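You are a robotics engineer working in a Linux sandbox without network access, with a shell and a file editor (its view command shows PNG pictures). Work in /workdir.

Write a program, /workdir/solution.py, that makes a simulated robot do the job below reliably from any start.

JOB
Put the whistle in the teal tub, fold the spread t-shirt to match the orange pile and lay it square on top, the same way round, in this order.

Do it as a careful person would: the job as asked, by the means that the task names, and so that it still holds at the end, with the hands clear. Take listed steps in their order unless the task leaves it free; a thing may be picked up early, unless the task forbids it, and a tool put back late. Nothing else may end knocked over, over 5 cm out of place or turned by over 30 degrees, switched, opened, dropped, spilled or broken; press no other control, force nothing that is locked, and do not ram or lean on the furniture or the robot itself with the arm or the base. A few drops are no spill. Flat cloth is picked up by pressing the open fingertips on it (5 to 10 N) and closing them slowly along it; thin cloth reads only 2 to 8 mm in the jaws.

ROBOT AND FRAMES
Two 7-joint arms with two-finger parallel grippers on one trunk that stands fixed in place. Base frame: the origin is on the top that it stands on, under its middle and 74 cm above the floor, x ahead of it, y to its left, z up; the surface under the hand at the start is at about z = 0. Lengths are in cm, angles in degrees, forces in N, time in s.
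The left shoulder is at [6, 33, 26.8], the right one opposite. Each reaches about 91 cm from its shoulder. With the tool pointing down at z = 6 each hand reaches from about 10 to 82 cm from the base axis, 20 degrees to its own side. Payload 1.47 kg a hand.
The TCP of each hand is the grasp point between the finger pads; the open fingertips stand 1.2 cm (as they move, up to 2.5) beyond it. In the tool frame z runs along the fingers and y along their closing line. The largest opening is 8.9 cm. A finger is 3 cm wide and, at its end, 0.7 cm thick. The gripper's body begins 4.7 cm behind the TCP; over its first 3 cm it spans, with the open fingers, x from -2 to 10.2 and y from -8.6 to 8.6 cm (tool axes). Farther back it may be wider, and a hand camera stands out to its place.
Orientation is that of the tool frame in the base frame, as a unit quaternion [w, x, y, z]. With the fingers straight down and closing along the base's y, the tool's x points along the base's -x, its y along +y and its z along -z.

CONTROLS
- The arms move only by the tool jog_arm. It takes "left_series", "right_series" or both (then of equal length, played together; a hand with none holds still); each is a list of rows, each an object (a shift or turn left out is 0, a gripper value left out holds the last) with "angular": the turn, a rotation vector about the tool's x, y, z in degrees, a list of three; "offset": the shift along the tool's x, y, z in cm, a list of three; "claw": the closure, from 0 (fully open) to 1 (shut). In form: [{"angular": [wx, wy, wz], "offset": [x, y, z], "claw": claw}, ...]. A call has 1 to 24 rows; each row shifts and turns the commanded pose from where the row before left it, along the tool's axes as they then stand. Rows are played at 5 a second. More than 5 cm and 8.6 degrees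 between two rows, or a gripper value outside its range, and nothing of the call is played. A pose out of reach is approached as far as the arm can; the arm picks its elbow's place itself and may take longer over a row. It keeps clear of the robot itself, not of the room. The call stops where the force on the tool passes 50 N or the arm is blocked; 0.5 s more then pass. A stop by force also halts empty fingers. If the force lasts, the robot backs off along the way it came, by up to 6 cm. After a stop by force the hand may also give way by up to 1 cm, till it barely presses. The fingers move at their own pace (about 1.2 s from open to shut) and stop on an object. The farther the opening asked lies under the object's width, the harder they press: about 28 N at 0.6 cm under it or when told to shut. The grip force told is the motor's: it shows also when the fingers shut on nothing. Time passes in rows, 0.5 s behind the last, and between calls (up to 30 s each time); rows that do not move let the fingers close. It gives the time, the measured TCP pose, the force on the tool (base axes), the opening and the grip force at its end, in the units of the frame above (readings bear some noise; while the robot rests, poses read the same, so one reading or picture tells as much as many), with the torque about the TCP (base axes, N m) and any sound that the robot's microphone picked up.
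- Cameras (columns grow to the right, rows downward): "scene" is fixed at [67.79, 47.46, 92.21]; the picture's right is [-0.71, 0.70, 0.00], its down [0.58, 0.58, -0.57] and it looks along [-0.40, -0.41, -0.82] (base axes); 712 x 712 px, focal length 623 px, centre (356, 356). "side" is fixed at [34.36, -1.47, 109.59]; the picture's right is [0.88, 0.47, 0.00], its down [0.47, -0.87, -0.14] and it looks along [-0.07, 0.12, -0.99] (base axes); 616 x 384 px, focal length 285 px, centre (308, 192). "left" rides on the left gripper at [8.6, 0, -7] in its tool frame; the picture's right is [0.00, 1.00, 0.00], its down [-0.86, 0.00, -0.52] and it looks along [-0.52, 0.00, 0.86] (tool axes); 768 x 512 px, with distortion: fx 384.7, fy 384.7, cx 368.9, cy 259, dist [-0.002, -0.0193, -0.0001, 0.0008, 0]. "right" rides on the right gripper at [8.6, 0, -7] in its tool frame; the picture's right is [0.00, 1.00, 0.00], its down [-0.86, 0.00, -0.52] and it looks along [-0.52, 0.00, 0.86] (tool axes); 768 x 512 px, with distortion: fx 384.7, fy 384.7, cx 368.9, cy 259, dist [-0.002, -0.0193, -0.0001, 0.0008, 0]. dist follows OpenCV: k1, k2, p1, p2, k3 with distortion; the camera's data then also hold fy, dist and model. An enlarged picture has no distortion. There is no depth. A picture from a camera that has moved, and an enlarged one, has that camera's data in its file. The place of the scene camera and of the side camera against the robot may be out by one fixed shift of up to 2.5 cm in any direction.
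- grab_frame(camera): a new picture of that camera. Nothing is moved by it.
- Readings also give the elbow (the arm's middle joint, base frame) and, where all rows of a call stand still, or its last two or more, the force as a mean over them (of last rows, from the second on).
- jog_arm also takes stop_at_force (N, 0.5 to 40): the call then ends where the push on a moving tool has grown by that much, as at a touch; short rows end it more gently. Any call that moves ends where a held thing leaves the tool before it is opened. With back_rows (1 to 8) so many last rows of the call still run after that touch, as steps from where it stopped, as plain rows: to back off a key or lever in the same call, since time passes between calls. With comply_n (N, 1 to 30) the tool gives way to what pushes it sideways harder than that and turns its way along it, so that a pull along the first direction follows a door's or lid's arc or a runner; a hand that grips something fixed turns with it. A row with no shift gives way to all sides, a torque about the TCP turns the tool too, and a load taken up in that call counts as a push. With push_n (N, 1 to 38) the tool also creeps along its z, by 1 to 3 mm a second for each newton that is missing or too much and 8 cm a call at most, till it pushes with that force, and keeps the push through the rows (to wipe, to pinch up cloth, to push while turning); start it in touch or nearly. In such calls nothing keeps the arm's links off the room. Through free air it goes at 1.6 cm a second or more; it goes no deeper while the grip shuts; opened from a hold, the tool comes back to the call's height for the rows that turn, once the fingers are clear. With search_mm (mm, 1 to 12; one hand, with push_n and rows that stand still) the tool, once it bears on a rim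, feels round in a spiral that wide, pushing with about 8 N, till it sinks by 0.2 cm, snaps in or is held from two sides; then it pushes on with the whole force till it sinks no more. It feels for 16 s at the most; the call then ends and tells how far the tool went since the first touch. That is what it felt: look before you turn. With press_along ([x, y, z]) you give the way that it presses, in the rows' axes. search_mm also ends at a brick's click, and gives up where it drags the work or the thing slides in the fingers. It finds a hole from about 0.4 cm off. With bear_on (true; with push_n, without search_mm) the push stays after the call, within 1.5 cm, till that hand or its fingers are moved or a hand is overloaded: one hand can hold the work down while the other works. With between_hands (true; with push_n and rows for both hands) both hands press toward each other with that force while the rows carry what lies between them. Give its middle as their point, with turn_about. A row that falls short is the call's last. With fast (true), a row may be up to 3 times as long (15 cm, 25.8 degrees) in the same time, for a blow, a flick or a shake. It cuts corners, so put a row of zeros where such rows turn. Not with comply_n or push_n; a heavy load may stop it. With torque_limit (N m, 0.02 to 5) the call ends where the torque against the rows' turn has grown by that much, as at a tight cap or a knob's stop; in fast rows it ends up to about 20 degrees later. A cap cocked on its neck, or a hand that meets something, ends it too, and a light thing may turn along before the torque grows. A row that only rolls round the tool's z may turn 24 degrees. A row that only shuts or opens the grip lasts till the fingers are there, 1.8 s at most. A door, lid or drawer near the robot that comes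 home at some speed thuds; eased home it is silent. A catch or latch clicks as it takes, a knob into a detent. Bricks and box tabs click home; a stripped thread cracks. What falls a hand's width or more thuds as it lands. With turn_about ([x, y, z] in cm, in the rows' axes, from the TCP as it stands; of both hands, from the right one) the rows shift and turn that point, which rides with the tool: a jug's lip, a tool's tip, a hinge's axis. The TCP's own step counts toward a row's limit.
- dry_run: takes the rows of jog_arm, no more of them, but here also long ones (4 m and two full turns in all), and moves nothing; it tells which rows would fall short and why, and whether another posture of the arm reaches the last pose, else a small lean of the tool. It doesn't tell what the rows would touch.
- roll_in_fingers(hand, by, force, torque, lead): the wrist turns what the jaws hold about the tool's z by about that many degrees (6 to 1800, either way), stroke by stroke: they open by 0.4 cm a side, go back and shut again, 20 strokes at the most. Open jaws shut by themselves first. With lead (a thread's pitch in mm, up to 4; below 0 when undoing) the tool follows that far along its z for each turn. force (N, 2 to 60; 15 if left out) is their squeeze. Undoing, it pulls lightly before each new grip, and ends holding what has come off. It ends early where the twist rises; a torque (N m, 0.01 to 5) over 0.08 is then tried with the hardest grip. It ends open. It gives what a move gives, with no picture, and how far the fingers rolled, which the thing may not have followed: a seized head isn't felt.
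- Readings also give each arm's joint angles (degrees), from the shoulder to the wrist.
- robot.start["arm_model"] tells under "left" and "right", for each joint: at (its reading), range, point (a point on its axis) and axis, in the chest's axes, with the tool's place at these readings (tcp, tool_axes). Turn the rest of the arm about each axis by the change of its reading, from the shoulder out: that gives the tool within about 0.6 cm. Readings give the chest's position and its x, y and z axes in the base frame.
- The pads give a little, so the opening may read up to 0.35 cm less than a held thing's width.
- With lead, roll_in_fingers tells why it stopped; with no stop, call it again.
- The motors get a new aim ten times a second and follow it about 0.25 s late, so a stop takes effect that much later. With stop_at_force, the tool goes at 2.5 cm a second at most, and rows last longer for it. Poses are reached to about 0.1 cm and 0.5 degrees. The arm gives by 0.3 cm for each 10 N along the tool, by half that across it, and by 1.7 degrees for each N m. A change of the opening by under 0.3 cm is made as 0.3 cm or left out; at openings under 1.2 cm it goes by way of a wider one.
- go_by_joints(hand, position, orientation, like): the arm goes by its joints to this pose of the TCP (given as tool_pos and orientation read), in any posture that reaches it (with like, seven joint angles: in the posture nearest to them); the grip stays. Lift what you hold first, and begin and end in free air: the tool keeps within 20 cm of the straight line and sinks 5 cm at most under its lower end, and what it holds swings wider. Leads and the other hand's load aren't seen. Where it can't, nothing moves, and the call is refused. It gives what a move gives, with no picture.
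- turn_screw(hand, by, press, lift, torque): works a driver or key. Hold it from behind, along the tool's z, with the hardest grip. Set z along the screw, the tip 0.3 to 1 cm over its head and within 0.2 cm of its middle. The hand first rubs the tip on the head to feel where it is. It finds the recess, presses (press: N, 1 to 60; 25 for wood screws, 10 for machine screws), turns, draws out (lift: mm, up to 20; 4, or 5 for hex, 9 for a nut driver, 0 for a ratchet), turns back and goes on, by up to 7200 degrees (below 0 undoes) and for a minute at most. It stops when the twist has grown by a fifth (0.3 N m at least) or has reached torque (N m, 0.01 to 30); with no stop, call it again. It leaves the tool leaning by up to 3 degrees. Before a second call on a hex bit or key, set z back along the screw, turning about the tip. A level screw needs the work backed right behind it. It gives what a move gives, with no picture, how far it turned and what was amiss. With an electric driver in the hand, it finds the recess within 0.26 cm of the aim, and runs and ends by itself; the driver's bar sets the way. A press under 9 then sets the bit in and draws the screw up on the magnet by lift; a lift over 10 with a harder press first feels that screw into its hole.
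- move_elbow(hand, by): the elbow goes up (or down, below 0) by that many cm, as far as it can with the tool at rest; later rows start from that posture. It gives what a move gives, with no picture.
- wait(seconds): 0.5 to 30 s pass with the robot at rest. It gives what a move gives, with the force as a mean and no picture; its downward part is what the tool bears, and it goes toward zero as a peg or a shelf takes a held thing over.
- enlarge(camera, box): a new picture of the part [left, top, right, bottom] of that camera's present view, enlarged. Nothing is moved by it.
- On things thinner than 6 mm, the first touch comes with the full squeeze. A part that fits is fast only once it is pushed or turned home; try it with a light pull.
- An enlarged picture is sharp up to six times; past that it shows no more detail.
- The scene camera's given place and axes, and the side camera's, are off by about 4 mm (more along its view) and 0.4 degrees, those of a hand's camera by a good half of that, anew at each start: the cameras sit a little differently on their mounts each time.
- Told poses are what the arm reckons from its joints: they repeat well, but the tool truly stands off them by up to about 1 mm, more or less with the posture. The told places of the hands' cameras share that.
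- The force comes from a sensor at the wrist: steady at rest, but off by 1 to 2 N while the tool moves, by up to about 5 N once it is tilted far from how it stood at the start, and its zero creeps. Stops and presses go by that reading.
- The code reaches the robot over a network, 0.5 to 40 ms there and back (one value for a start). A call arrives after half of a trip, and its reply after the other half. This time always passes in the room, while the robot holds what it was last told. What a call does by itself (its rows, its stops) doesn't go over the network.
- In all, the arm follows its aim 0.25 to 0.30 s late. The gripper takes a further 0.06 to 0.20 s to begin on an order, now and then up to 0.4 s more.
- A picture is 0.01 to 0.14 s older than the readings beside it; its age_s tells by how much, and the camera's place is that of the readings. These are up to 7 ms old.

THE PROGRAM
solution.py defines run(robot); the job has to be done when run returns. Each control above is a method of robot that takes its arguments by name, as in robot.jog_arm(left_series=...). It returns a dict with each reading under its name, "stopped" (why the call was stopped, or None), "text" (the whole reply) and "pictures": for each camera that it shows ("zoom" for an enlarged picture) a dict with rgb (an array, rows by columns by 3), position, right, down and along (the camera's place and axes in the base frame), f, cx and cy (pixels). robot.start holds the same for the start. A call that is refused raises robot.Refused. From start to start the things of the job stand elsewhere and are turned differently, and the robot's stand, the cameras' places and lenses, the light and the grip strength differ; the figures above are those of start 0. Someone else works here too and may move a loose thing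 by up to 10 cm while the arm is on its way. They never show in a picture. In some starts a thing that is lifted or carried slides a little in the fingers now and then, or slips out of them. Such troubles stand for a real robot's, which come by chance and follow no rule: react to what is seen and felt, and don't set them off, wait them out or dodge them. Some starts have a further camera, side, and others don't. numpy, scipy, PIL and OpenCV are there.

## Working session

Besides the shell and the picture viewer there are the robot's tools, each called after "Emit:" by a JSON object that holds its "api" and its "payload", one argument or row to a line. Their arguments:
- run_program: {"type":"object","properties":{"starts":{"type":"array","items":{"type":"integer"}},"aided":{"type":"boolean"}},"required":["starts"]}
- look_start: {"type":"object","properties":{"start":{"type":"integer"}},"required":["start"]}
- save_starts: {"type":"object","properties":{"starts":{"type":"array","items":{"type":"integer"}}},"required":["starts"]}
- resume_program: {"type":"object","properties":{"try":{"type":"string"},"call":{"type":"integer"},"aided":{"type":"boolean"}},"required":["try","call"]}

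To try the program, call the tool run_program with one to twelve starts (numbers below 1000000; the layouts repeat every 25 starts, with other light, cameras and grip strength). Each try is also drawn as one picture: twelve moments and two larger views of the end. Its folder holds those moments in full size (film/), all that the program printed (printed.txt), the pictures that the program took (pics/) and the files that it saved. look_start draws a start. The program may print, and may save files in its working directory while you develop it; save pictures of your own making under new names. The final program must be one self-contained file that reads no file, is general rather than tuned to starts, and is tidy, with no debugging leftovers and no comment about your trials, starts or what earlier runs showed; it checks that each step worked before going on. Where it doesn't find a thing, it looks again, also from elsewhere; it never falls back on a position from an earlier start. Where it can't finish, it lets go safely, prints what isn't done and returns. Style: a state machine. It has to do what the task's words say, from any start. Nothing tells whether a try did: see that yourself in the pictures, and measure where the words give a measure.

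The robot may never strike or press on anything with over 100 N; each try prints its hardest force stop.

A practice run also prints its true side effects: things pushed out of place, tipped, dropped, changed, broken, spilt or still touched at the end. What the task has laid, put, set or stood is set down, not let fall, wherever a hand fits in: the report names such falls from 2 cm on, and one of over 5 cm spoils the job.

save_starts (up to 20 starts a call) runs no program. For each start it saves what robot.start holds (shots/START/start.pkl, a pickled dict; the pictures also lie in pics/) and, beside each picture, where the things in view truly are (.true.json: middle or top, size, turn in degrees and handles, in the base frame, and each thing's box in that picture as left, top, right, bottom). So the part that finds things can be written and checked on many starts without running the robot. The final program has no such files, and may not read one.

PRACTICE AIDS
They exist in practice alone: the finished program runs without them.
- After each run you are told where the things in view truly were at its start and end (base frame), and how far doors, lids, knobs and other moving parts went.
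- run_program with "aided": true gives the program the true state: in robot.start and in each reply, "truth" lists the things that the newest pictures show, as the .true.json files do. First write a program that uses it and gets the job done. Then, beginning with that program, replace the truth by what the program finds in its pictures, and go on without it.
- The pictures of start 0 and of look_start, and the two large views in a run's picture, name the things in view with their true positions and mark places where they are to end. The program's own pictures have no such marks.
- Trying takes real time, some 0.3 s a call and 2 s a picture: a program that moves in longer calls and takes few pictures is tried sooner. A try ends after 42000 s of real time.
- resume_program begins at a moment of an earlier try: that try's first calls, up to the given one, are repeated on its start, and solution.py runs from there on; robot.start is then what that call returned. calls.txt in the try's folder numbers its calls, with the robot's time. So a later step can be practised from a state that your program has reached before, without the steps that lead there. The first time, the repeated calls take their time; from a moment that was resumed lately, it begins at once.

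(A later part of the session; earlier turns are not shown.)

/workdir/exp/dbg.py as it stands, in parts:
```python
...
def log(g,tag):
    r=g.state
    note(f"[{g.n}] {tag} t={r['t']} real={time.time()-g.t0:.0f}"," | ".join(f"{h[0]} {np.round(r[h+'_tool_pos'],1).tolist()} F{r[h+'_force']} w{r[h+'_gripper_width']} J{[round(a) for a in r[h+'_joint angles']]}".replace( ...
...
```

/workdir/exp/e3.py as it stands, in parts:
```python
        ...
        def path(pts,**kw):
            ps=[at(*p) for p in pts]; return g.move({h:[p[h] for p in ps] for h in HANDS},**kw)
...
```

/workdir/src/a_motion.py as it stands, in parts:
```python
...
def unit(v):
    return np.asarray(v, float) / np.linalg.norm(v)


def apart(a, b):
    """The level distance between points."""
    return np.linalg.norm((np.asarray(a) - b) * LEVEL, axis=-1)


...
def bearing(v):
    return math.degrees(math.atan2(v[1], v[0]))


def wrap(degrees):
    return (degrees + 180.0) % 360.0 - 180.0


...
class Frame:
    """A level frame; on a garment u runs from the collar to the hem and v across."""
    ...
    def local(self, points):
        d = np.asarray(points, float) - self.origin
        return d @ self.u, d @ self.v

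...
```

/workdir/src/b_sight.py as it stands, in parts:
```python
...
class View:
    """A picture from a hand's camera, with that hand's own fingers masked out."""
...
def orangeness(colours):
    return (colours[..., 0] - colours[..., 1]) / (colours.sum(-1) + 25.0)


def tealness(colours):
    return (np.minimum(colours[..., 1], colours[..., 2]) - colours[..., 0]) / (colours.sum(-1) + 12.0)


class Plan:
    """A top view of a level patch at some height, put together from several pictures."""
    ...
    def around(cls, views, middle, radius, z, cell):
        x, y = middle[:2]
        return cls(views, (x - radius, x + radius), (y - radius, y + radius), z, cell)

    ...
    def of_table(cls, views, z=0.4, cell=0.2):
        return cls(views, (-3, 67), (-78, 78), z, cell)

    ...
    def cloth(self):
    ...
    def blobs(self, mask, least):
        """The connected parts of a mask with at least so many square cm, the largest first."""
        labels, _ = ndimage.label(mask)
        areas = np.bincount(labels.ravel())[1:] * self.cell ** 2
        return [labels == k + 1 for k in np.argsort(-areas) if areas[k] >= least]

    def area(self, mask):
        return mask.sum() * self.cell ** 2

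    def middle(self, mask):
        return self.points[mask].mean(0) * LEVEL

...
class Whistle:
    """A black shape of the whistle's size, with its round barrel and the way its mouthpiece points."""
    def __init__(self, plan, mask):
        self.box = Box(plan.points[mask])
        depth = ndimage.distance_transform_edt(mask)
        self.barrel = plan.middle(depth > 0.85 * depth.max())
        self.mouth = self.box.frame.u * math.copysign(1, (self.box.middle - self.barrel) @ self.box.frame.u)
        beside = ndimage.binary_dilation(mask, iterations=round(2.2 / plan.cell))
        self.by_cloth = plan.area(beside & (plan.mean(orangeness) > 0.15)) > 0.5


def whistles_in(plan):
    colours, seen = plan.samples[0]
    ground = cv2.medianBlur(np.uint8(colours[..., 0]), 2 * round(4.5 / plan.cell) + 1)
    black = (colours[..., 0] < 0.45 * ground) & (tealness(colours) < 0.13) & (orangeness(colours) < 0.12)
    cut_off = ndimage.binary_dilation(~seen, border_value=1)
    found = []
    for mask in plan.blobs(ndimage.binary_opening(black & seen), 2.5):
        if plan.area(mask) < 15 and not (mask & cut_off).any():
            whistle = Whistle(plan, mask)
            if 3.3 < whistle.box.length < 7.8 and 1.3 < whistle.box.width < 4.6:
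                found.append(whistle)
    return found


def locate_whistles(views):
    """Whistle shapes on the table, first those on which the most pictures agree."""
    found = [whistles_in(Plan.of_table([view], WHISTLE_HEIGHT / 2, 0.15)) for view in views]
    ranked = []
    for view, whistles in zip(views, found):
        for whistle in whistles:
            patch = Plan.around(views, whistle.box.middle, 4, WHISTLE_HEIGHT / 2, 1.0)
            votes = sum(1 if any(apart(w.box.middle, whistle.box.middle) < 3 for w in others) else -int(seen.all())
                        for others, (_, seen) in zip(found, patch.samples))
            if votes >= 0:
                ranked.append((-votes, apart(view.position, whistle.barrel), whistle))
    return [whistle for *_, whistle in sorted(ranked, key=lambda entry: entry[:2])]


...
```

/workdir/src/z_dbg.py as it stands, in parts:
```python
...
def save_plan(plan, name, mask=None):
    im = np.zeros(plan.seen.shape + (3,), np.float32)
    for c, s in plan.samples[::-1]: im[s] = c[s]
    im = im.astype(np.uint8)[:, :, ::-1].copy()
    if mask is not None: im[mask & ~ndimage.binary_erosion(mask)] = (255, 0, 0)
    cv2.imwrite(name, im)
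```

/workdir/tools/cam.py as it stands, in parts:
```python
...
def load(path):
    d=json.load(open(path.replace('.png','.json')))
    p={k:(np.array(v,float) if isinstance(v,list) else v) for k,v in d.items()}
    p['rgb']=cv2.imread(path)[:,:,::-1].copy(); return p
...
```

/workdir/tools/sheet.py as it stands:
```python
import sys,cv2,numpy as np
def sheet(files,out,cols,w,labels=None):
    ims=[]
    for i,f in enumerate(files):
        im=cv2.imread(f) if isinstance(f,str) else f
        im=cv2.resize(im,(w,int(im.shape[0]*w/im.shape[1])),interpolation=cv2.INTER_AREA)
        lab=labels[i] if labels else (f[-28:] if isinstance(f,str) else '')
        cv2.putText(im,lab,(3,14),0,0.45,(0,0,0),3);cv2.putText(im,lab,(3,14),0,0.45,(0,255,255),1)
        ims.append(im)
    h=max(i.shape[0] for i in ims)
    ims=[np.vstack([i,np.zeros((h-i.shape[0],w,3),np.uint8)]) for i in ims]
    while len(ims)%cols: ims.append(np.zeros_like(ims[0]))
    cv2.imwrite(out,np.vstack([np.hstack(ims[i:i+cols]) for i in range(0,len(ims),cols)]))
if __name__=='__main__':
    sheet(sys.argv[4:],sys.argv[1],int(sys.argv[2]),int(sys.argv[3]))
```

View /workdir/start0/pics/000_scene.png

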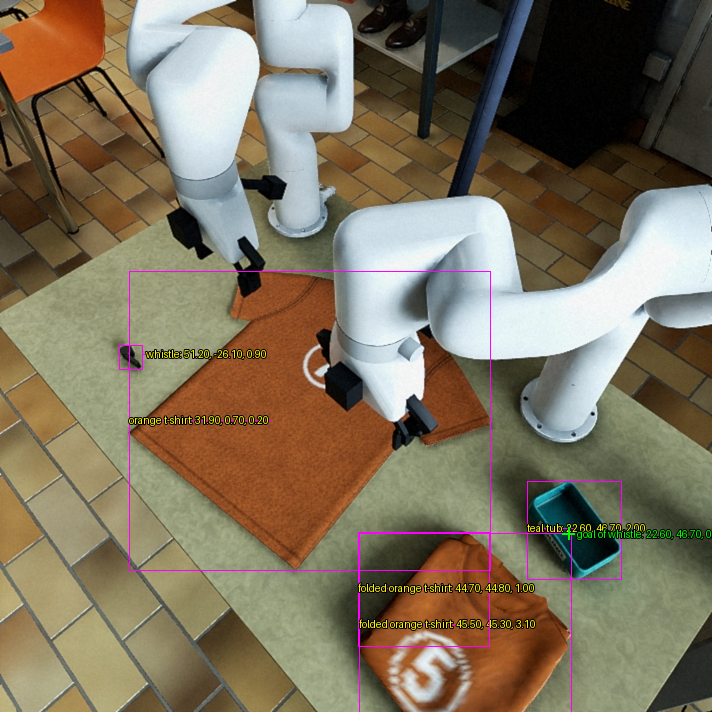

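View /workdir/runs/007_start1/pics/016_left.png

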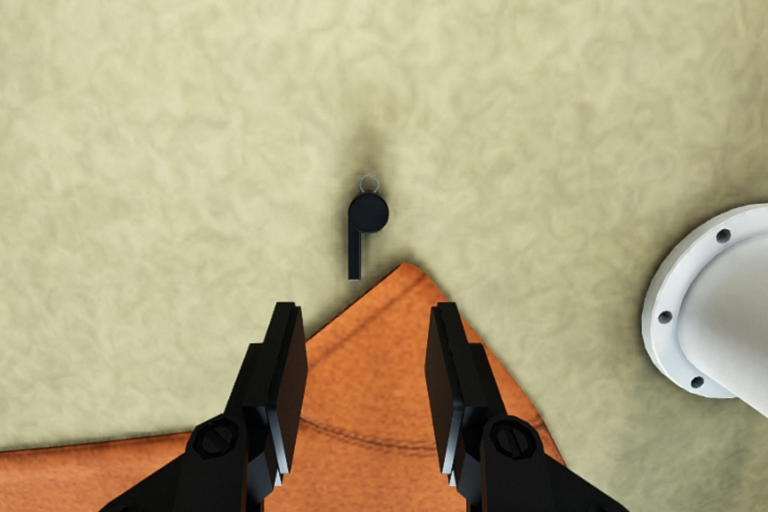

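```bash
cd /workdir; ls runs/006_start1; cat runs/006_start1/printed.txt | head -30; python3 - <<'E'
import json
for s in range(25):
    t=json.load(open(f'shots/{s}/pics/000_scene.true.json')); t=t['things'] if isinstance(t,dict) else t
    o=[]
    for x in t:
        if x['name'] in('whistle','teal tub'): o.append(f"{x['name'][:3]} {x['centre'][:2]} y{x.get('yaw')}")
        if x['name']=='orange t-shirt': o.append(f"neck {x['neck'][:2]} hem {x['own_corners'][:2]}")
    print(s,' | '.join(o), set(x['name'] for x in t)-{'whistle','teal tub','orange t-shirt','folded orange t-shirt'})
E
```

```text
calls.txt
film
film.png
log.txt
pics
plan_0.png
plan_A.png
plan_B.png
printed.txt
s_014_Alaid_left.jpg
s_014_Alaid_left.pkl
s_027_Blaid_right.jpg
s_027_Blaid_right.pkl
s_033_B_scene.jpg
s_033_B_scene.pkl
s_043_Cpinch_scene.jpg
s_043_Cpinch_scene.pkl
s_044_Cpinch_left.jpg
s_044_Cpinch_left.pkl
s_045_Cpinch_right.jpg
s_045_Cpinch_right.pkl
s_047_Cup_scene.jpg
s_047_Cup_scene.pkl
s_048_Cup_left.jpg
s_048_Cup_left.pkl
s_049_Cup_right.jpg
s_049_Cup_right.pkl
s_051_Cover_scene.jpg
s_051_Cover_scene.pkl
s_052_Cover_left.jpg
s_052_Cover_left.pkl
s_053_Cover_right.jpg
s_053_Cover_right.pkl
s_055_Cmid_scene.jpg
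s_055_Cmid_scene.pkl
s_057_Claid_scene.jpg
s_057_Claid_scene.pkl
s_058_Claid_left.jpg
s_058_Claid_left.pkl
s_059_Claid_right.jpg
s_059_Claid_right.pkl
s_062_Crel_scene.jpg
s_062_Crel_scene.pkl
s_063_Crel_right.jpg
s_063_Crel_right.pkl
s_067_end_scene.jpg
s_067_end_scene.pkl
s_068_end_left.jpg
s_068_end_left.pkl
solution.pyTraceback (most recent call last):
  File "<stdin>", line 6, in <module>
KeyError: 'centre'
```

```bash
cd /workdir; python3 - <<'E'
import json
for s in range(25):
    t=json.load(open(f'shots/{s}/pics/000_scene.true.json')); t=t['things'] if isinstance(t,dict) else t
    o=[]
    for x in t:
        if x['name'] in('whistle','teal tub') and 'centre' in x: o.append(f"{x['name'][:3]} {x['centre'][:2]} y{x.get('yaw')}")
        if x['name']=='orange t-shirt': o.append(f"neck {x['neck'][:2]} hem {[c[:2] for c in x['own_corners'][:2]]}")
    print(s,' | '.join(o), set(x['name'] for x in t)-{'whistle','teal tub','orange t-shirt','folded orange t-shirt'})
E
python3 tools/sheet.py view/e4.png 3 1500 runs/006_start1/s_033_B_scene.jpg runs/006_start1/s_043_Cpinch_scene.jpg runs/006_start1/s_051_Cover_scene.jpg runs/006_start1/s_057_Claid_scene.jpg runs/006_start1/s_067_end_scene.jpg runs/006_start1/s_068_end_left.jpg
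```

```text
0 whi [51.2, -26.1] y-80.0 | neck [9.7, -2.4] hem [[60.1, -13.8], [55.1, 22.3]] | tea [22.6, 46.7] y73.0 set()
1 whi [28.8, -39.4] y-95.0 | neck [14.2, -10.1] hem [[63.7, -25.2], [61.3, 11.2]] | tea [23.4, 35.2] y95.0 set()
2 whi [22.9, -32.4] y-12.0 | neck [11.7, -0.6] hem [[61.3, -15.4], [58.7, 20.9]] | tea [21.4, 35.6] y76.0 set()
3 whi [49.8, -34.1] y-58.0 | neck [10.8, -9.4] hem [[61.6, -18.8], [55.1, 17.1]] | tea [18.5, 38.7] y108.0 set()
4 whi [41.5, -20.2] y170.0 | neck [11.7, -0.6] hem [[61.3, -15.5], [58.7, 20.9]] | tea [19.6, 35.3] y93.0 set()
5 whi [47.3, -29.2] y-80.0 | neck [8.6, 0.1] hem [[58.3, -14.1], [55.3, 22.2]] set()
6 whi [40.4, -38.8] y-112.0 | neck [7.8, -5.5] hem [[57.3, -20.4], [54.7, 16.0]] set()
7 whi [39.6, -29.3] y-129.0 | neck [10.3, 4.3] hem [[60.1, -9.5], [56.8, 26.8]] | tea [19.0, 48.1] y108.0 set()
8 whi [33.0, -37.2] y-102.0 | neck [9.1, -9.3] hem [[58.9, -23.0], [55.6, 13.4]] | tea [21.3, 30.9] y80.0 set()
9 whi [31.8, -31.1] y133.0 | neck [7.6, 1.5] hem [[56.4, -15.5], [55.5, 21.0]] | tea [22.6, 34.9] y90.0 set()
10 whi [41.6, -30.4] y39.0 | neck [10.7, -4.5] hem [[59.2, -22.5], [59.0, 14.0]] | tea [25.0, 38.5] y89.0 set()
11 whi [39.0, -24.7] y-64.0 | neck [8.8, -1.7] hem [[58.6, -15.6], [55.3, 20.8]] | tea [20.2, 38.9] y103.0 set()
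12 whi [19.2, -30.1] y-56.0 | neck [14.4, 0.5] hem [[63.7, -15.3], [61.8, 21.2]] | tea [19.5, 38.6] y107.0 set()
13 whi [36.5, -38.6] y-19.0 | neck [13.0, -8.0] hem [[61.9, -24.8], [60.8, 11.7]] | tea [22.0, 32.2] y85.0 set()
14 whi [30.9, -31.8] y-123.0 | neck [10.4, -1.7] hem [[59.8, -17.0], [57.6, 19.4]] | tea [15.4, 46.4] y102.0 set()
15 whi [55.1, -31.3] y95.0 | neck [13.8, -11.1] hem [[63.9, -23.9], [59.9, 12.4]] | tea [20.2, 37.4] y117.0 set()
16 whi [37.8, 27.3] y-135.0 | neck [53.8, -6.3] hem [[5.2, 11.1], [5.7, -25.3]] | tea [39.6, -58.1] y-77.0 set()
17 whi [43.6, -24.4] y88.0 | neck [9.8, 10.8] hem [[54.4, -15.3], [60.6, 20.7]] | tea [13.8, 46.8] y117.0 set()
18 whi [32.4, -18.5] y-122.0 | neck [12.8, 6.7] hem [[62.8, -6.5], [59.1, 29.8]] | tea [15.7, 46.0] y105.0 set()
19 whi [48.3, -39.6] y171.0 | neck [11.0, -0.2] hem [[58.9, -19.7], [59.8, 16.8]] | tea [21.4, 48.5] y70.0 set()
20 whi [37.7, -31.5] y-43.0 | neck [14.0, 0.8] hem [[63.3, -14.7], [61.3, 21.7]] | tea [21.6, 39.2] y112.0 set()
21 whi [47.5, -23.7] y-59.0 | neck [12.3, 4.7] hem [[62.1, -9.1], [58.8, 27.2]] | tea [13.5, 49.6] y120.0 set()
22 whi [21.5, -28.8] y-116.0 | neck [11.0, 4.6] hem [[60.3, -11.1], [58.4, 25.3]] | tea [21.0, 49.7] y104.0 set()
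23 whi [26.8, -28.4] y-151.0 | neck [13.9, 8.3] hem [[64.2, -3.8], [59.6, 32.4]] | tea [18.2, 58.1] y99.0 set()
24 whi [11.9, -18.5] y-73.0 | neck [11.2, 10.0] hem [[58.7, -10.3], [60.3, 26.1]] | tea [13.7, 54.1] y60.0 set()
```

View /workdir/view/e4.png

```text
read_image /workdir/view/e4.png failed: ret.returncode=1, ret.stderr=b'convert: the picture is 4500x3000 pixels; each side may be at most 4096\n'
```

```bash
cd /workdir; python3 tools/sheet.py view/e4.png 3 520 runs/006_start1/s_033_B_scene.jpg runs/006_start1/s_043_Cpinch_scene.jpg runs/006_start1/s_051_Cover_scene.jpg runs/006_start1/s_057_Claid_scene.jpg runs/006_start1/s_067_end_scene.jpg runs/006_start1/s_068_end_left.jpg; cat runs/006_start1/log.txt | cut -c1-260
```

```text
1 {'o': 4.0, 'wc': 11.4, 'pullA': 0.5, 'pullB': 0.5, 'stretch': 0.4, 'zend': 1.3, 'mode': 'X', 'o3': 4.5, 'tilt0': 0, 'tilt1': 30, 'yaw1': 0}
[3] survey t=10.0 real=32 l [38.0,23.0,45.0] F[0.1,0.1,-0.1] w0.0 J[21,-40,1,122,-8,78,23] | r [38.0,-23.0,45.0] F[0.3,-0.3,-0.1] w0.0 J[22,-40,1,122,-8,78,23]
shirt [ 13.13204751 -10.29971935   0.        ] 3.7597821683789587 49.328504513756656 18.335983867445336 27.53121253315987 2.6211089022829595
[6] A above t=13.5 real=44 l [59.3,4.1,5.6] F[0.2,0.1,-0.1] w4.0 J[24,38,6,94,-5,49,35] | r [17.5,1.5,5.4] F[0.0,0.1,0.2] w4.0 J[28,0,43,151,0,30,68]
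     press {'left': (0.4, np.float64(2.76)), 'right': (2.4, np.float64(2.7))}
     press {'left': (4.9, np.float64(2.69)), 'right': (5.3, np.float64(2.66))}
     press {'left': (4.8, np.float64(2.69)), 'right': (6.4, np.float64(2.66))}
     press {'left': (6.0, np.float64(2.68)), 'right': (6.4, np.float64(2.66))}
[12] A pinch t=19.6 real=265 l [59.5,2.2,2.7] F[-0.4,0.1,6.8] w0.41 J[25,42,6,91,-5,47,37] | r [17.6,-0.2,2.8] F[0.7,0.0,8.0] w0.49 J[27,4,42,154,-5,23,70]
[13] A laid t=23.2 real=434 l [58.0,10.0,3.4] F[-0.6,-0.4,0.4] w0.41 J[19,34,5,104,-4,42,27] | r [15.7,9.8,3.5] F[0.5,-0.3,0.6] w0.49 J[33,20,43,134,-26,34,96]
   truth Alaid {'own_corners': [[60.5,-17.4,0.2],[60.1,7.0,0.1],[21.8,-3.5,0.1],[21.9,-27.0,0.3]],'neck': [12.1,0.4,0.2],'top_z': 2.6}
[16] A off t=25.9 real=499 l [58.0,10.6,16.6] F[0.1,-0.1,0.2] w2.0 J[18,22,6,99,-2,60,25] | r [16.0,10.6,16.5] F[0.1,0.0,0.0] w1.97 J[24,0,53,128,0,52,77]
[17] survey t=28.9 real=513 l [37.9,23.0,44.9] F[0.2,0.0,-0.2] w0.0 J[18,-41,3,122,-6,78,20] | r [38.1,-23.0,45.0] F[0.2,-0.5,0.0] w0.0 J[17,-40,4,122,-5,78,20]
after A [10.92346469  0.1495949   0.        ] 0.6346443002055724 target [11.  0.  0.] edge [11.2 11.  10.9 11.1 11.  11.  10.9 10.9 11.  11.2]
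[20] B above t=32.6 real=530 l [16.1,-11.2,5.6] F[-0.1,0.2,-0.3] w4.0 J[31,20,46,131,-23,37,95] | r [58.0,-10.7,5.5] F[0.2,-0.1,0.1] w4.0 J[18,31,6,105,-4,44,26]
     press {'left': (0.5, np.float64(2.74)), 'right': (1.6, np.float64(2.75))}
     press {'left': (4.8, np.float64(2.65)), 'right': (3.7, np.float64(2.71))}
     press {'left': (6.7, np.float64(2.64)), 'right': (5.4, np.float64(2.7))}
[25] B pinch t=37.7 real=673 l [16.2,-9.5,2.7] F[0.8,0.0,5.5] w0.43 J[33,21,42,135,-28,32,97] | r [58.1,-8.9,2.8] F[-0.6,-1.9,6.5] w0.43 J[20,35,6,103,-5,42,27]
[26] B laid t=41.6 real=832 l [15.8,-9.6,3.5] F[0.9,0.2,0.1] w0.41 J[27,22,48,134,-29,34,99] | r [58.0,-9.3,3.4] F[-0.7,0.2,0.3] w0.41 J[19,34,6,103,-5,43,27]
   truth Blaid {'own_corners': [[60.3,-7.1,0.2],[59.7,6.6,0.1],[21.9,-3.5,0.1],[21.8,3.0,0.5]],'neck': [12.0,0.0,0.2],'top_z': 2.8}
[29] B off t=45.0 real=908 l [16.1,-10.5,16.5] F[-0.2,0.0,0.0] w2.0 J[15,0,62,128,0,52,78] | r [58.0,-9.9,16.4] F[0.1,0.0,0.0] w2.0 J[18,22,7,99,-3,59,25]
[30] survey t=48.6 real=921 l [38.1,23.0,44.9] F[0.5,0.0,-0.1] w0.0 J[11,-41,7,122,-2,77,17] | r [38.1,-23.0,45.1] F[0.4,-0.5,0.0] w0.0 J[17,-40,3,122,-5,78,20]
   truth B {'own_corners': [[60.0,-7.1,0.2],[59.6,6.5,0.1],[21.9,-3.5,0.1],[21.8,3.0,0.5]],'neck': [12.0,0.0,0.2],'top_z': 2.2}
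after B edges [10.8 10.8 10.9 10.9 10.8 10.8 10.7 10.7 10.8 10.8] [-11.7 -11.9 -11.6 -11.6 -11.9 -12.1 -12.4 -12.4 -12.1 -12.3]
strip [10.31939753 -0.12352957  0.        ] -0.046692483794049194 half 11.35117790706148 top 0.2761010484527649
[36] C above t=55.9 real=957 l [35.5,9.0,6.5] F[0.0,-0.2,0.2] w4.47 J[27,1,12,147,-1,32,130] | r [35.5,-9.3,6.5] F[0.2,0.3,0.3] w4.55 J[40,0,-2,148,0,32,-51]
     press {'left': (1.4, np.float64(2.94)), 'right': (1.5, np.float64(2.91))}
     press {'left': (4.8, np.float64(2.79)), 'right': (3.3, np.float64(2.82))}
     press {'left': (4.7, np.float64(2.79)), 'right': (5.0, np.float64(2.79))}
     press {'left': (7.5, np.float64(2.75)), 'right': (6.4, np.float64(2.77))}
[42] C pinch t=63.4 real=1244 l [35.6,8.9,3.0] F[0.0,0.6,7.6] w0.81 J[27,7,11,148,-3,25,131] | r [35.7,-9.1,3.1] F[0.4,-0.6,7.8] w0.81 J[40,7,-1,148,0,25,-52]
   truth Cpinch {'own_corners': [[57.8,-7.6,0.2],[57.8,6.7,0.1],[23.8,-3.5,0.1],[23.9,3.0,0.5]],'neck': [14.5,0.1,0.2],'top_z': 3.3}
offset [0. 0. 0.]
[46] C up t=66.6 real=1375 l [25.6,9.2,33.4] F[0.0,-0.1,-0.5] w0.81 J[34,-34,12,129,7,84,134] | r [25.4,-9.4,33.2] F[0.2,0.2,-0.3] w0.81 J[46,-34,3,130,2,84,-41]
   truth Cup {'own_corners': [[25.3,-8.1,8.3],[26.7,7.6,8.6],[27.1,4.0,15.1],[25.0,-1.8,15.5]],'neck': [21.8,0.5,9.5],'top_z': 32.9}
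[50] C over t=70.4 real=1499 l [28.0,44.2,32.7] F[0.1,-0.2,-0.3] w0.81 J[22,-56,-28,137,-23,95,93] | r [27.9,25.8,32.6] F[0.2,0.0,-0.4] w0.81 J[61,37,17,50,-10,94,-16]
   truth Cover {'own_corners': [[28.3,27.2,7.6],[29.2,42.5,7.9],[29.8,39.0,14.4],[27.8,33.5,14.7]],'neck': [25.3,35.7,8.6],'top_z': 32.3}
   truth Cmid {'own_corners': [[33.5,28.1,3.4],[33.4,44.1,1.8],[39.5,39.2,4.6],[40.0,34.2,4.6]],'neck': [31.1,35.8,0.5],'top_z': 19.1}
[56] C laid t=75.8 real=1667 l [55.7,44.6,8.4] F[-0.3,-0.4,0.3] w0.81 J[33,28,-50,117,29,48,57] | r [55.6,25.8,8.9] F[0.0,-0.2,0.3] w0.81 J[33,59,22,63,5,39,-52]
   truth Claid {'own_corners': [[35.9,27.1,4.9],[34.9,44.3,4.7],[43.9,38.9,4.6],[42.9,34.6,4.7]],'neck': [34.6,35.3,4.3],'top_z': 9.8}
   truth Crel {'own_corners': [[35.9,27.1,4.9],[34.9,44.3,4.7],[43.9,38.9,4.6],[43.0,34.7,4.7]],'neck': [34.6,35.3,4.4],'top_z': 8.1}
[66] final t=82.7 real=1821 l [45.3,38.1,38.0] F[-0.2,0.1,0.4] w0.0 J[53,-23,-42,108,-25,92,103] | r [55.7,20.9,22.6] F[0.3,0.0,0.4] w2.2 J[26,42,25,70,7,50,-52]
   truth end {'own_corners': [[35.8,27.1,4.9],[34.9,44.4,4.7],[43.9,38.9,4.6],[43.0,34.7,4.7]],'neck': [34.6,35.3,4.4],'top_z': 7.6}
```

View /workdir/view/e4.png

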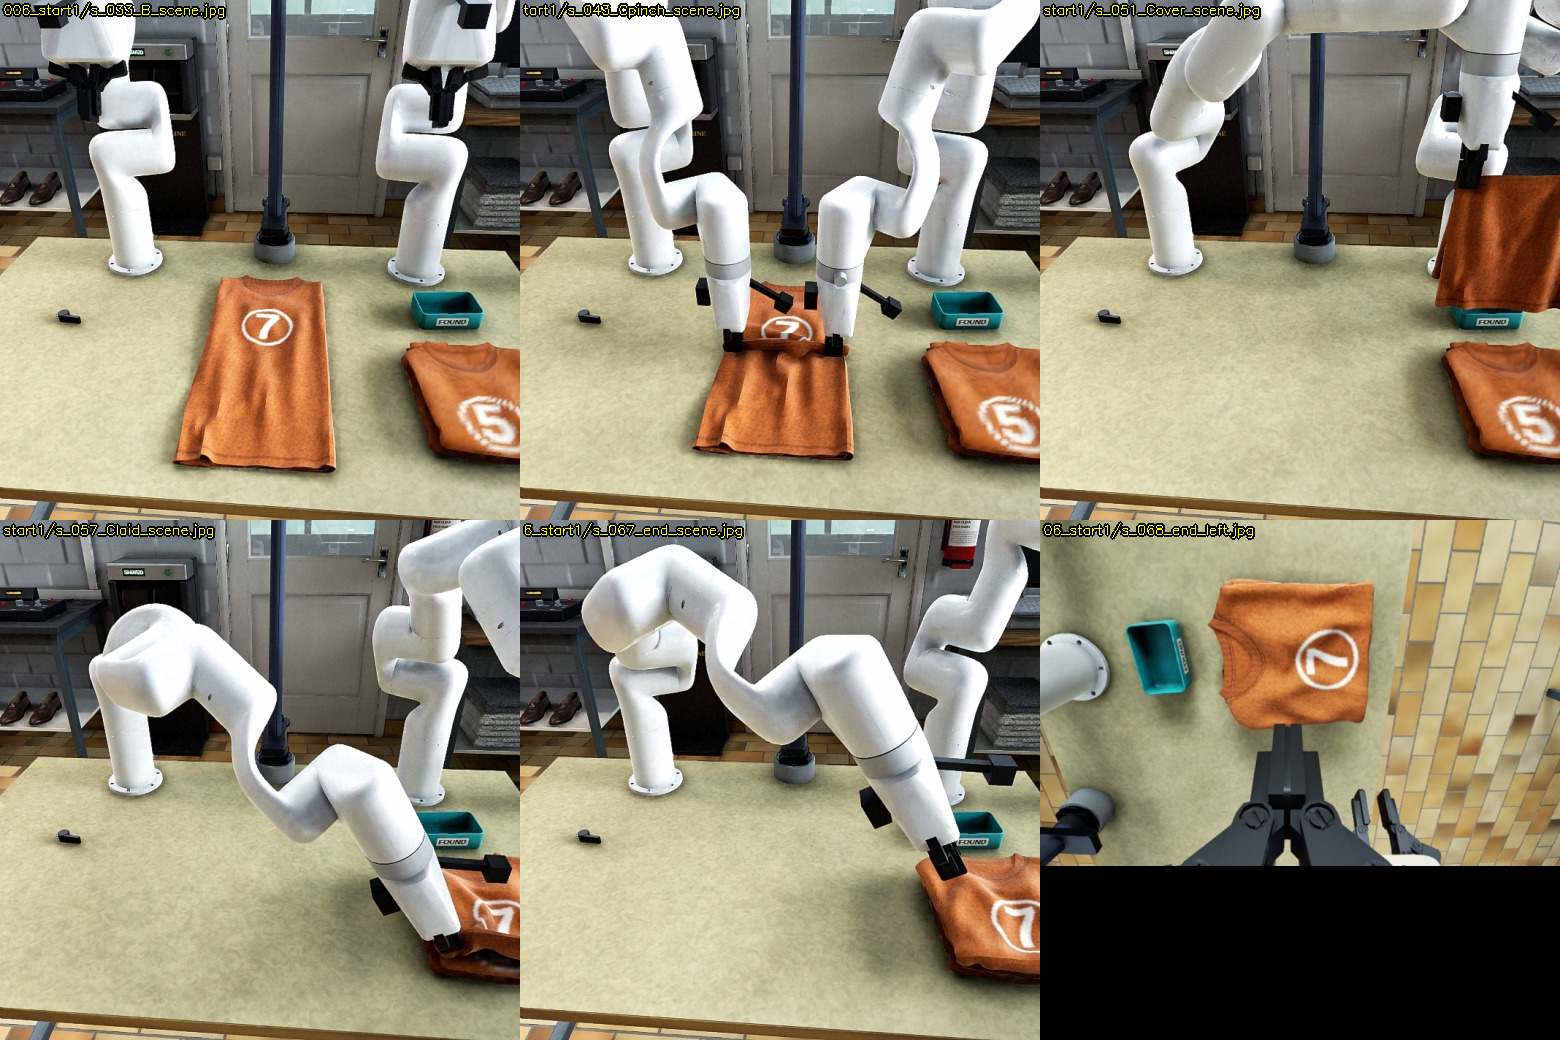

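```bash
cd /workdir; python3 - <<'E'
import re
s=open('src/b_sight.py').read()
s=s.replace('''        self.mouth = self.box.frame.u * math.copysign(1, (self.box.middle - self.barrel) @ self.box.frame.u)
''','''        distance = apart(plan.points, self.barrel)
        self.mouth = unit(plan.middle(mask & (distance > 0.7 * distance[mask].max())) - self.barrel)
''')
open('src/b_sight.py','w').write(s)
E
cat > tools/ptest2.py <<'E'
import sys,json,glob,re,ast
sys.path.insert(0,'tools')
for f in ('a_motion','b_sight','z_dbg'): exec(open(f'src/{f}.py').read())
from cam import load
for s in [1,20,12,16,18,24,19,9,22,15,3,7]:
    f=sorted(glob.glob(f'runs/007_start{s}/pics/*.png')); f=[x for x in f if '/000_' not in x and 'scene' not in x]
    lg=open(f'runs/007_start{s}/log.txt').read().split('\n'); w=ast.literal_eval(lg[1]); tub=ast.literal_eval(lg[2])
    sv=[View(load(x),0.0) for x in f[:2]]
    pl=Plan.of_table(sv); bl=pl.blobs(pl.cloth(),60)
    ws=locate_whistles(sv)
    d=lambda W:f"{W.barrel[:2].round()} {wrap(bearing(W.mouth)-w['yaw']):.0f} {W.box.length:.1f}x{W.box.width:.1f}"
    out=f"{s} {w['centre'][:2]} "+str([(round(pl.area(b)),pl.middle(b)[:2].round().tolist()) for b in bl])+' | '.join(d(x) for x in ws)
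    ws=whistles_in(Plan.around([View(load(f[4]),4.0)],w['centre'],14,0.9,0.1)); out+=f" || {len(ws)} "+(d(ws[0]) if ws else '')
    print(out)
    if s in(22,16,1,3): save_plan(pl,f'view/pl{s}.png')
E
python3 tools/ptest2.py; python3 tools/sheet.py view/a.png 2 780 view/pl22.png view/pl16.png view/pl1.png view/pl3.png
```

```text
1 [28.8, -39.4] [(1917, [38.0, -9.0]), (426, [44.0, 36.0])][ 28. -41.] 165 5.4x2.1 || 1 [ 29. -41.] 167 5.4x2.2
20 [37.7, -31.5] [(1933, [38.0, 2.0]), (438, [44.0, 46.0])][ 38. -33.] 162 5.6x2.5 | [ 9. 26.] -148 7.4x1.8 || 1 [ 39. -32.] -155 7.3x2.8
12 [19.2, -30.1] [(1930, [38.0, 1.0]), (439, [44.0, 46.0])][ 20. -31.] 170 6.2x3.0 || 1 [ 20. -32.] 160 5.7x2.9
16 [37.8, 27.3] [(1908, [31.0, -7.0]), (461, [16.0, -56.0])][37. 26.] 168 4.8x2.3 | [38. 26.] 172 4.9x3.5 | [ 47. -77.] 149 3.5x1.8 || 1 [37. 26.] 168 5.4x2.2
18 [32.4, -18.5] [(1909, [36.0, 9.0]), (442, [44.0, 56.0])][ 32. -20.] 167 4.9x2.6 | [ 32. -20.] 170 5.9x2.5 || 1 [ 32. -20.] 171 5.7x2.7
24 [11.9, -18.5] [(1926, [35.0, 9.0]), (453, [44.0, 57.0])][ 12. -19.] 168 5.9x2.8 || 1 [ 12. -19.] 166 5.3x2.2
19 [48.3, -39.6] [(1905, [35.0, -1.0]), (433, [44.0, 46.0])][ 47. -40.] 172 5.1x2.5 || 1 [ 47. -40.] 165 5.6x2.5
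9 [31.8, -31.1] [(1915, [31.0, 2.0]), (435, [44.0, 46.0])][ 31. -32.] -28 5.7x2.5 | [ 31. -30.] 163 6.3x2.9 | [23. 28.] -124 5.0x2.8 | [10. 27.] 68 5.7x1.4 || 1 [ 31. -30.] 158 6.9x2.4
22 [21.5, -28.8] [(1918, [34.0, 5.0]), (455, [44.0, 56.0])][24. 44.] -55 5.9x1.7 | [ 21. -30.] 170 6.3x2.6 || 1 [ 21. -30.] 174 6.0x3.0
15 [55.1, -31.3] [(1927, [37.0, -9.0]), (425, [44.0, 36.0])][ 55. -30.] 169 4.9x2.2 | [15. 40.] 162 3.8x1.7 | [20. 57.] 158 3.4x2.1 || 1 [ 55. -30.] 170 5.1x2.2
3 [49.8, -34.1] [(1944, [34.0, -5.0]), (430, [44.0, 41.0])][ 51. -35.] 166 5.3x2.2 || 1 [ 50. -35.] 167 5.1x2.3
7 [39.6, -29.3] [(1935, [34.0, 7.0]), (453, [44.0, 57.0])][ 39. -30.] 167 4.9x1.9 | [ 40. -29.] 170 5.1x2.8 || 1 [ 39. -30.] 167 5.3x2.3
```

View /workdir/view/a.png

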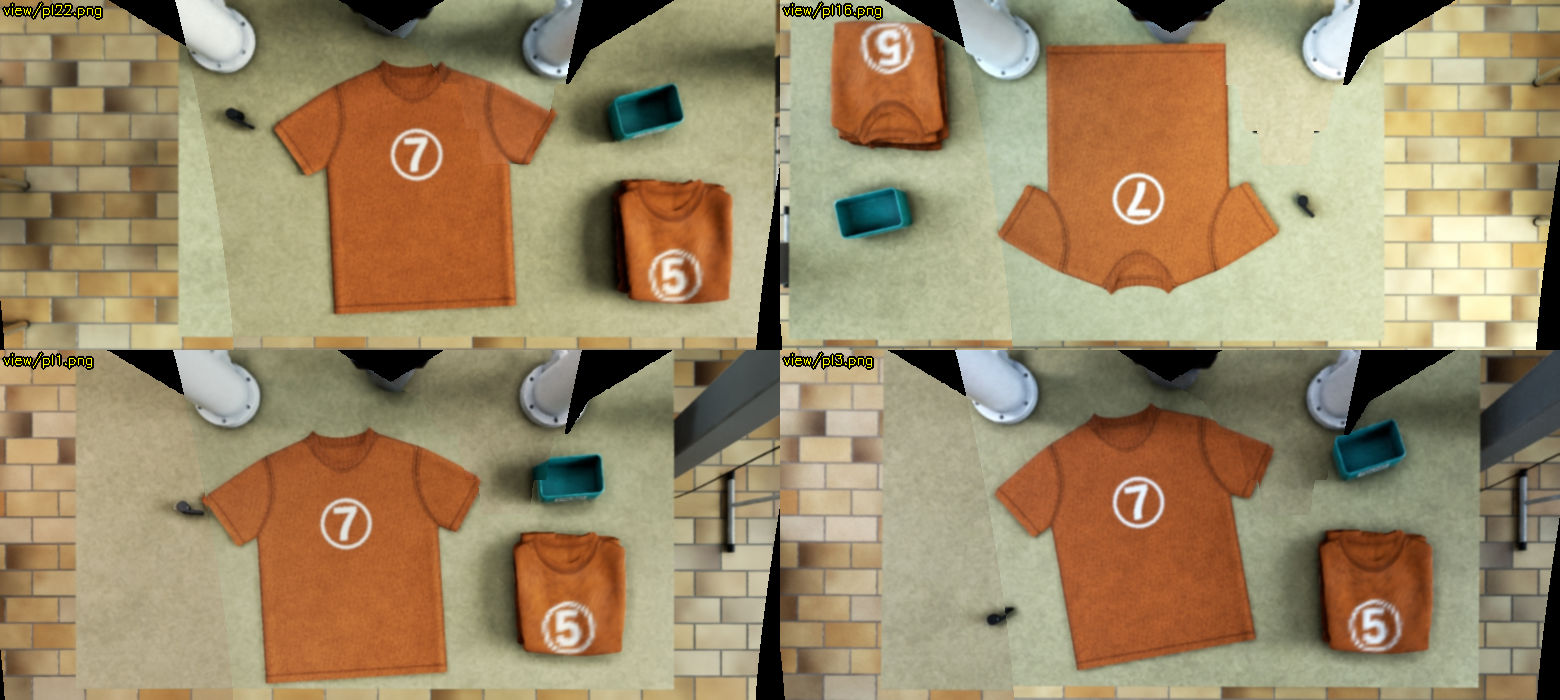

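```bash
cd /workdir; cat > tools/ptest3.py <<'E'
import sys,json,glob,re,ast
sys.path.insert(0,'tools')
for f in ('a_motion','b_sight','z_dbg'): exec(open(f'src/{f}.py').read())
from cam import load
ims=[]
for s in [1,20,12,16,18,24,19,9,22,15,3,7]:
    f=sorted(glob.glob(f'runs/007_start{s}/pics/*.png')); f=[x for x in f if '/000_' not in x and 'scene' not in x]
    lg=open(f'runs/007_start{s}/log.txt').read().split('\n'); w=ast.literal_eval(lg[1])
    pl=Plan.around([View(load(f[4]),4.0)],w['centre'],14,0.9,0.1)
    ws=whistles_in(pl); c=pl.samples[0][0]
    im=cv2.resize(c[80:200,80:200].astype(np.uint8)[:,:,::-1],None,fx=2,fy=2)
    for W in ws:
        q=lambda p:(int((p[1]-w['centre'][1]+6)*20),int((p[0]-w['centre'][0]+6)*20))
        cv2.line(im,q(W.barrel),q(W.barrel+3*W.mouth),(0,0,255),1); cv2.circle(im,q(W.barrel),22,(0,255,255),1)
        i=np.unravel_index(np.argmin(apart(pl.points,W.barrel)),pl.seen.shape)
        print(s,c[i].round(),np.median(c[80:200,80:200].reshape(-1,3),0).round(),f"{W.box.length:.1f}x{W.box.width:.1f}",round(wrap(bearing(W.mouth)-w['yaw'])),np.round(Frame(w['centre'],w['yaw']).local(W.barrel),1))
    cv2.putText(im,str(s),(3,14),0,.5,(255,0,0),1); ims.append(im)
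cv2.imwrite('view/a.png',np.vstack([np.hstack(ims[:6]),np.hstack(ims[6:])]))
E
python3 tools/ptest3.py
```

```text
1 [23. 27. 32.] [198. 189. 148.] 5.4x2.2 167 [1.2 0. ]
20 [13. 16. 22.] [170. 168. 140.] 7.3x2.8 -155 [ 1.1 -0. ]
12 [20. 22. 25.] [162. 151. 109.] 5.7x2.9 160 [ 1.6 -0.3]
16 [28. 32. 36.] [205. 201. 163.] 5.4x2.2 168 [1.3 0.1]
18 [14. 16. 20.] [152. 123.  93.] 5.7x2.7 171 [1.3 0.1]
24 [14. 17. 20.] [150. 150. 117.] 5.3x2.2 166 [1.  0.2]
19 [32. 37. 43.] [223. 220. 185.] 5.6x2.5 165 [1.4 0.5]
9 [24. 31. 38.] [204. 209. 174.] 6.9x2.4 158 [ 1.1 -0. ]
22 [15. 18. 20.] [167. 163. 120.] 6.0x3.0 174 [1.4 0.3]
15 [19. 23. 28.] [191. 190. 154.] 5.1x2.2 170 [ 0.9 -0.1]
3 [16. 21. 28.] [167. 171. 144.] 5.1x2.3 167 [0.7 0.2]
7 [ 9. 13. 17.] [149. 151. 119.] 5.3x2.3 167 [1.  0.3]
```

View /workdir/view/a.png

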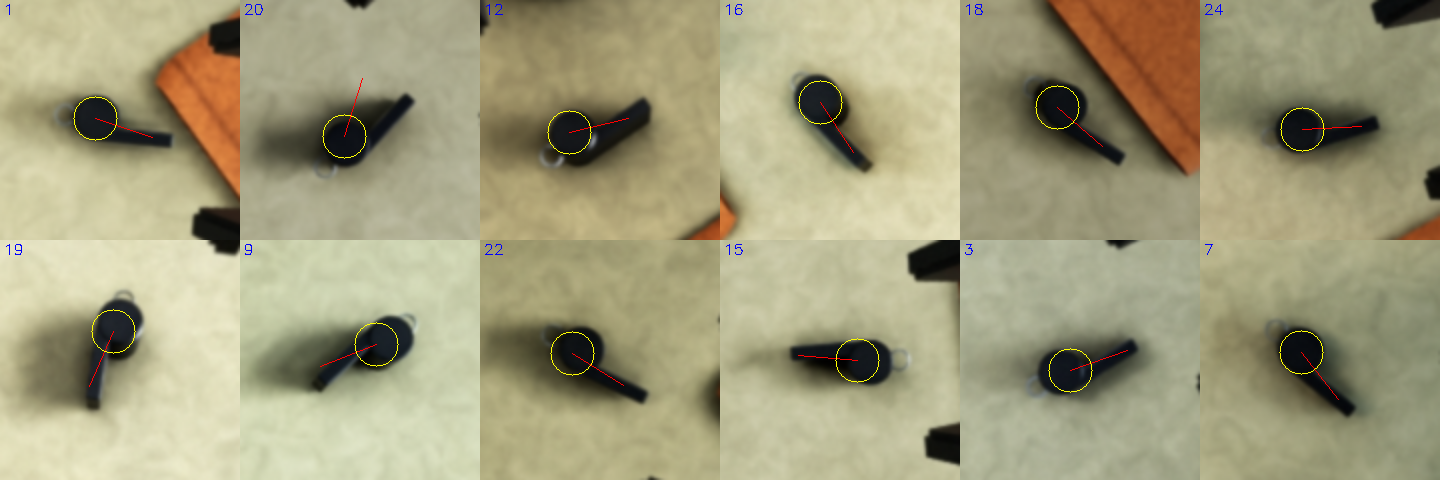

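```bash
cd /workdir; python3 - <<'E'
s=open('src/b_sight.py').read()
old=s[s.index('def whistles_in(plan):'):s.index('def locate_whistles')]
new='''def whistles_in(plan):
    colours, seen = plan.samples[0]
    red = colours[..., 0]
    ground = cv2.medianBlur(np.uint8(red), 2 * round(4.5 / plan.cell) + 1)
    dark = (red < 0.45 * ground) & (tealness(colours) < 0.13) & (orangeness(colours) < 0.12)
    cut_off = ndimage.binary_dilation(~seen, border_value=1)
    found = []
    for with_shadow in plan.blobs(ndimage.binary_opening(dark & seen), 2.5):
        black = with_shadow & (red < np.median(red[with_shadow]) + 0.12 * ground)
        for mask in plan.blobs(ndimage.binary_fill_holes(black), 2.5)[:1]:
            if plan.area(mask) < 15 and not (mask & cut_off).any():
                whistle = Whistle(plan, mask)
                if 3.3 < whistle.box.length < 7.8 and 1.3 < whistle.box.width < 4.6:
                    found.append(whistle)
    return found


'''
s=s.replace(old,new)
open('src/b_sight.py','w').write(s)
E
python3 tools/ptest3.py; python3 tools/ptest2.py | cut -d']' -f1,5- | cut -c1-200
```

```text
1 [23. 27. 32.] [198. 189. 148.] 5.0x2.1 166 [ 1.2 -0. ]
20 [14. 17. 23.] [170. 168. 140.] 5.4x2.3 165 [1.2 0.1]
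12 [20. 22. 25.] [162. 151. 109.] 5.1x2.7 166 [1.4 0.1]
16 [28. 32. 36.] [205. 201. 163.] 5.0x2.1 167 [1.4 0.1]
18 [13. 16. 21.] [152. 123.  93.] 5.4x2.2 168 [ 1.2 -0.1]
24 [14. 17. 20.] [150. 150. 117.] 5.0x2.1 166 [1.2 0.1]
19 [32. 37. 42.] [223. 220. 185.] 5.6x2.1 169 [1.7 0.5]
9 [26. 34. 40.] [204. 209. 174.] 5.6x2.1 165 [ 1.4 -0.1]
22 [15. 18. 20.] [167. 163. 120.] 5.4x2.3 168 [1.2 0. ]
15 [19. 24. 28.] [191. 190. 154.] 4.8x2.0 168 [ 1.3 -0.2]
3 [16. 20. 29.] [167. 171. 144.] 5.0x2.1 166 [ 1.1 -0. ]
7 [ 9. 13. 17.] [149. 151. 119.] 5.0x2.1 167 [1.1 0.3]
1 [28.8, -39.4][ 28. -41.] 165 5.4x2.1 || 1 [ 29. -41.] 166 5.0x2.1
20 [37.7, -31.5][ 39. -33.] 164 4.9x2.2 | [ 9. 26.] 167 7.3x1.7 || 1 [ 39. -32.] 165 5.4x2.3
12 [19.2, -30.1][ 20. -31.] 166 5.9x2.7 || 1 [ 20. -31.] 166 5.1x2.7
16 [37.8, 27.3][37. 26.] 167 4.7x2.0 | [37. 26.] 169 4.6x3.4 | [ 47. -77.] 149 3.5x1.8 || 1 [37. 26.] 167 5.0x2.1
18 [32.4, -18.5][ 32. -20.] 166 4.8x2.2 | [ 32. -20.] 169 5.9x2.5 || 1 [ 32. -19.] 168 5.4x2.2
24 [11.9, -18.5][ 12. -19.] 166 5.8x2.6 || 1 [ 12. -20.] 166 5.0x2.1
19 [48.3, -39.6][ 47. -40.] 172 4.9x2.1 || 1 [ 47. -40.] 169 5.6x2.1
9 [31.8, -31.1][ 31. -30.] 163 5.0x2.3 | [ 31. -30.] 165 6.0x2.7 | [23. 28.] -113 4.8x1.7 | [10. 27.] 65 5.6x1.3 || 1 [ 31. -30.] 165 5.6x2.1
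22 [21.5, -28.8][23. 44.] -101 5.7x1.6 | [ 20. -30.] 170 6.3x2.2 || 1 [ 21. -30.] 168 5.4x2.3
15 [55.1, -31.3][ 55. -30.] 168 4.5x2.0 | [15. 40.] -155 3.4x1.7 | [20. 57.] 158 3.4x2.1 || 1 [ 55. -30.] 168 4.8x2.0
3 [49.8, -34.1][ 51. -35.] 166 4.9x2.0 || 1 [ 50. -35.] 166 5.0x2.1
7 [39.6, -29.3][ 39. -30.] 167 4.8x1.9 | [ 39. -29.] 163 4.8x2.3 || 1 [ 39. -30.] 167 5.0x2.1
```

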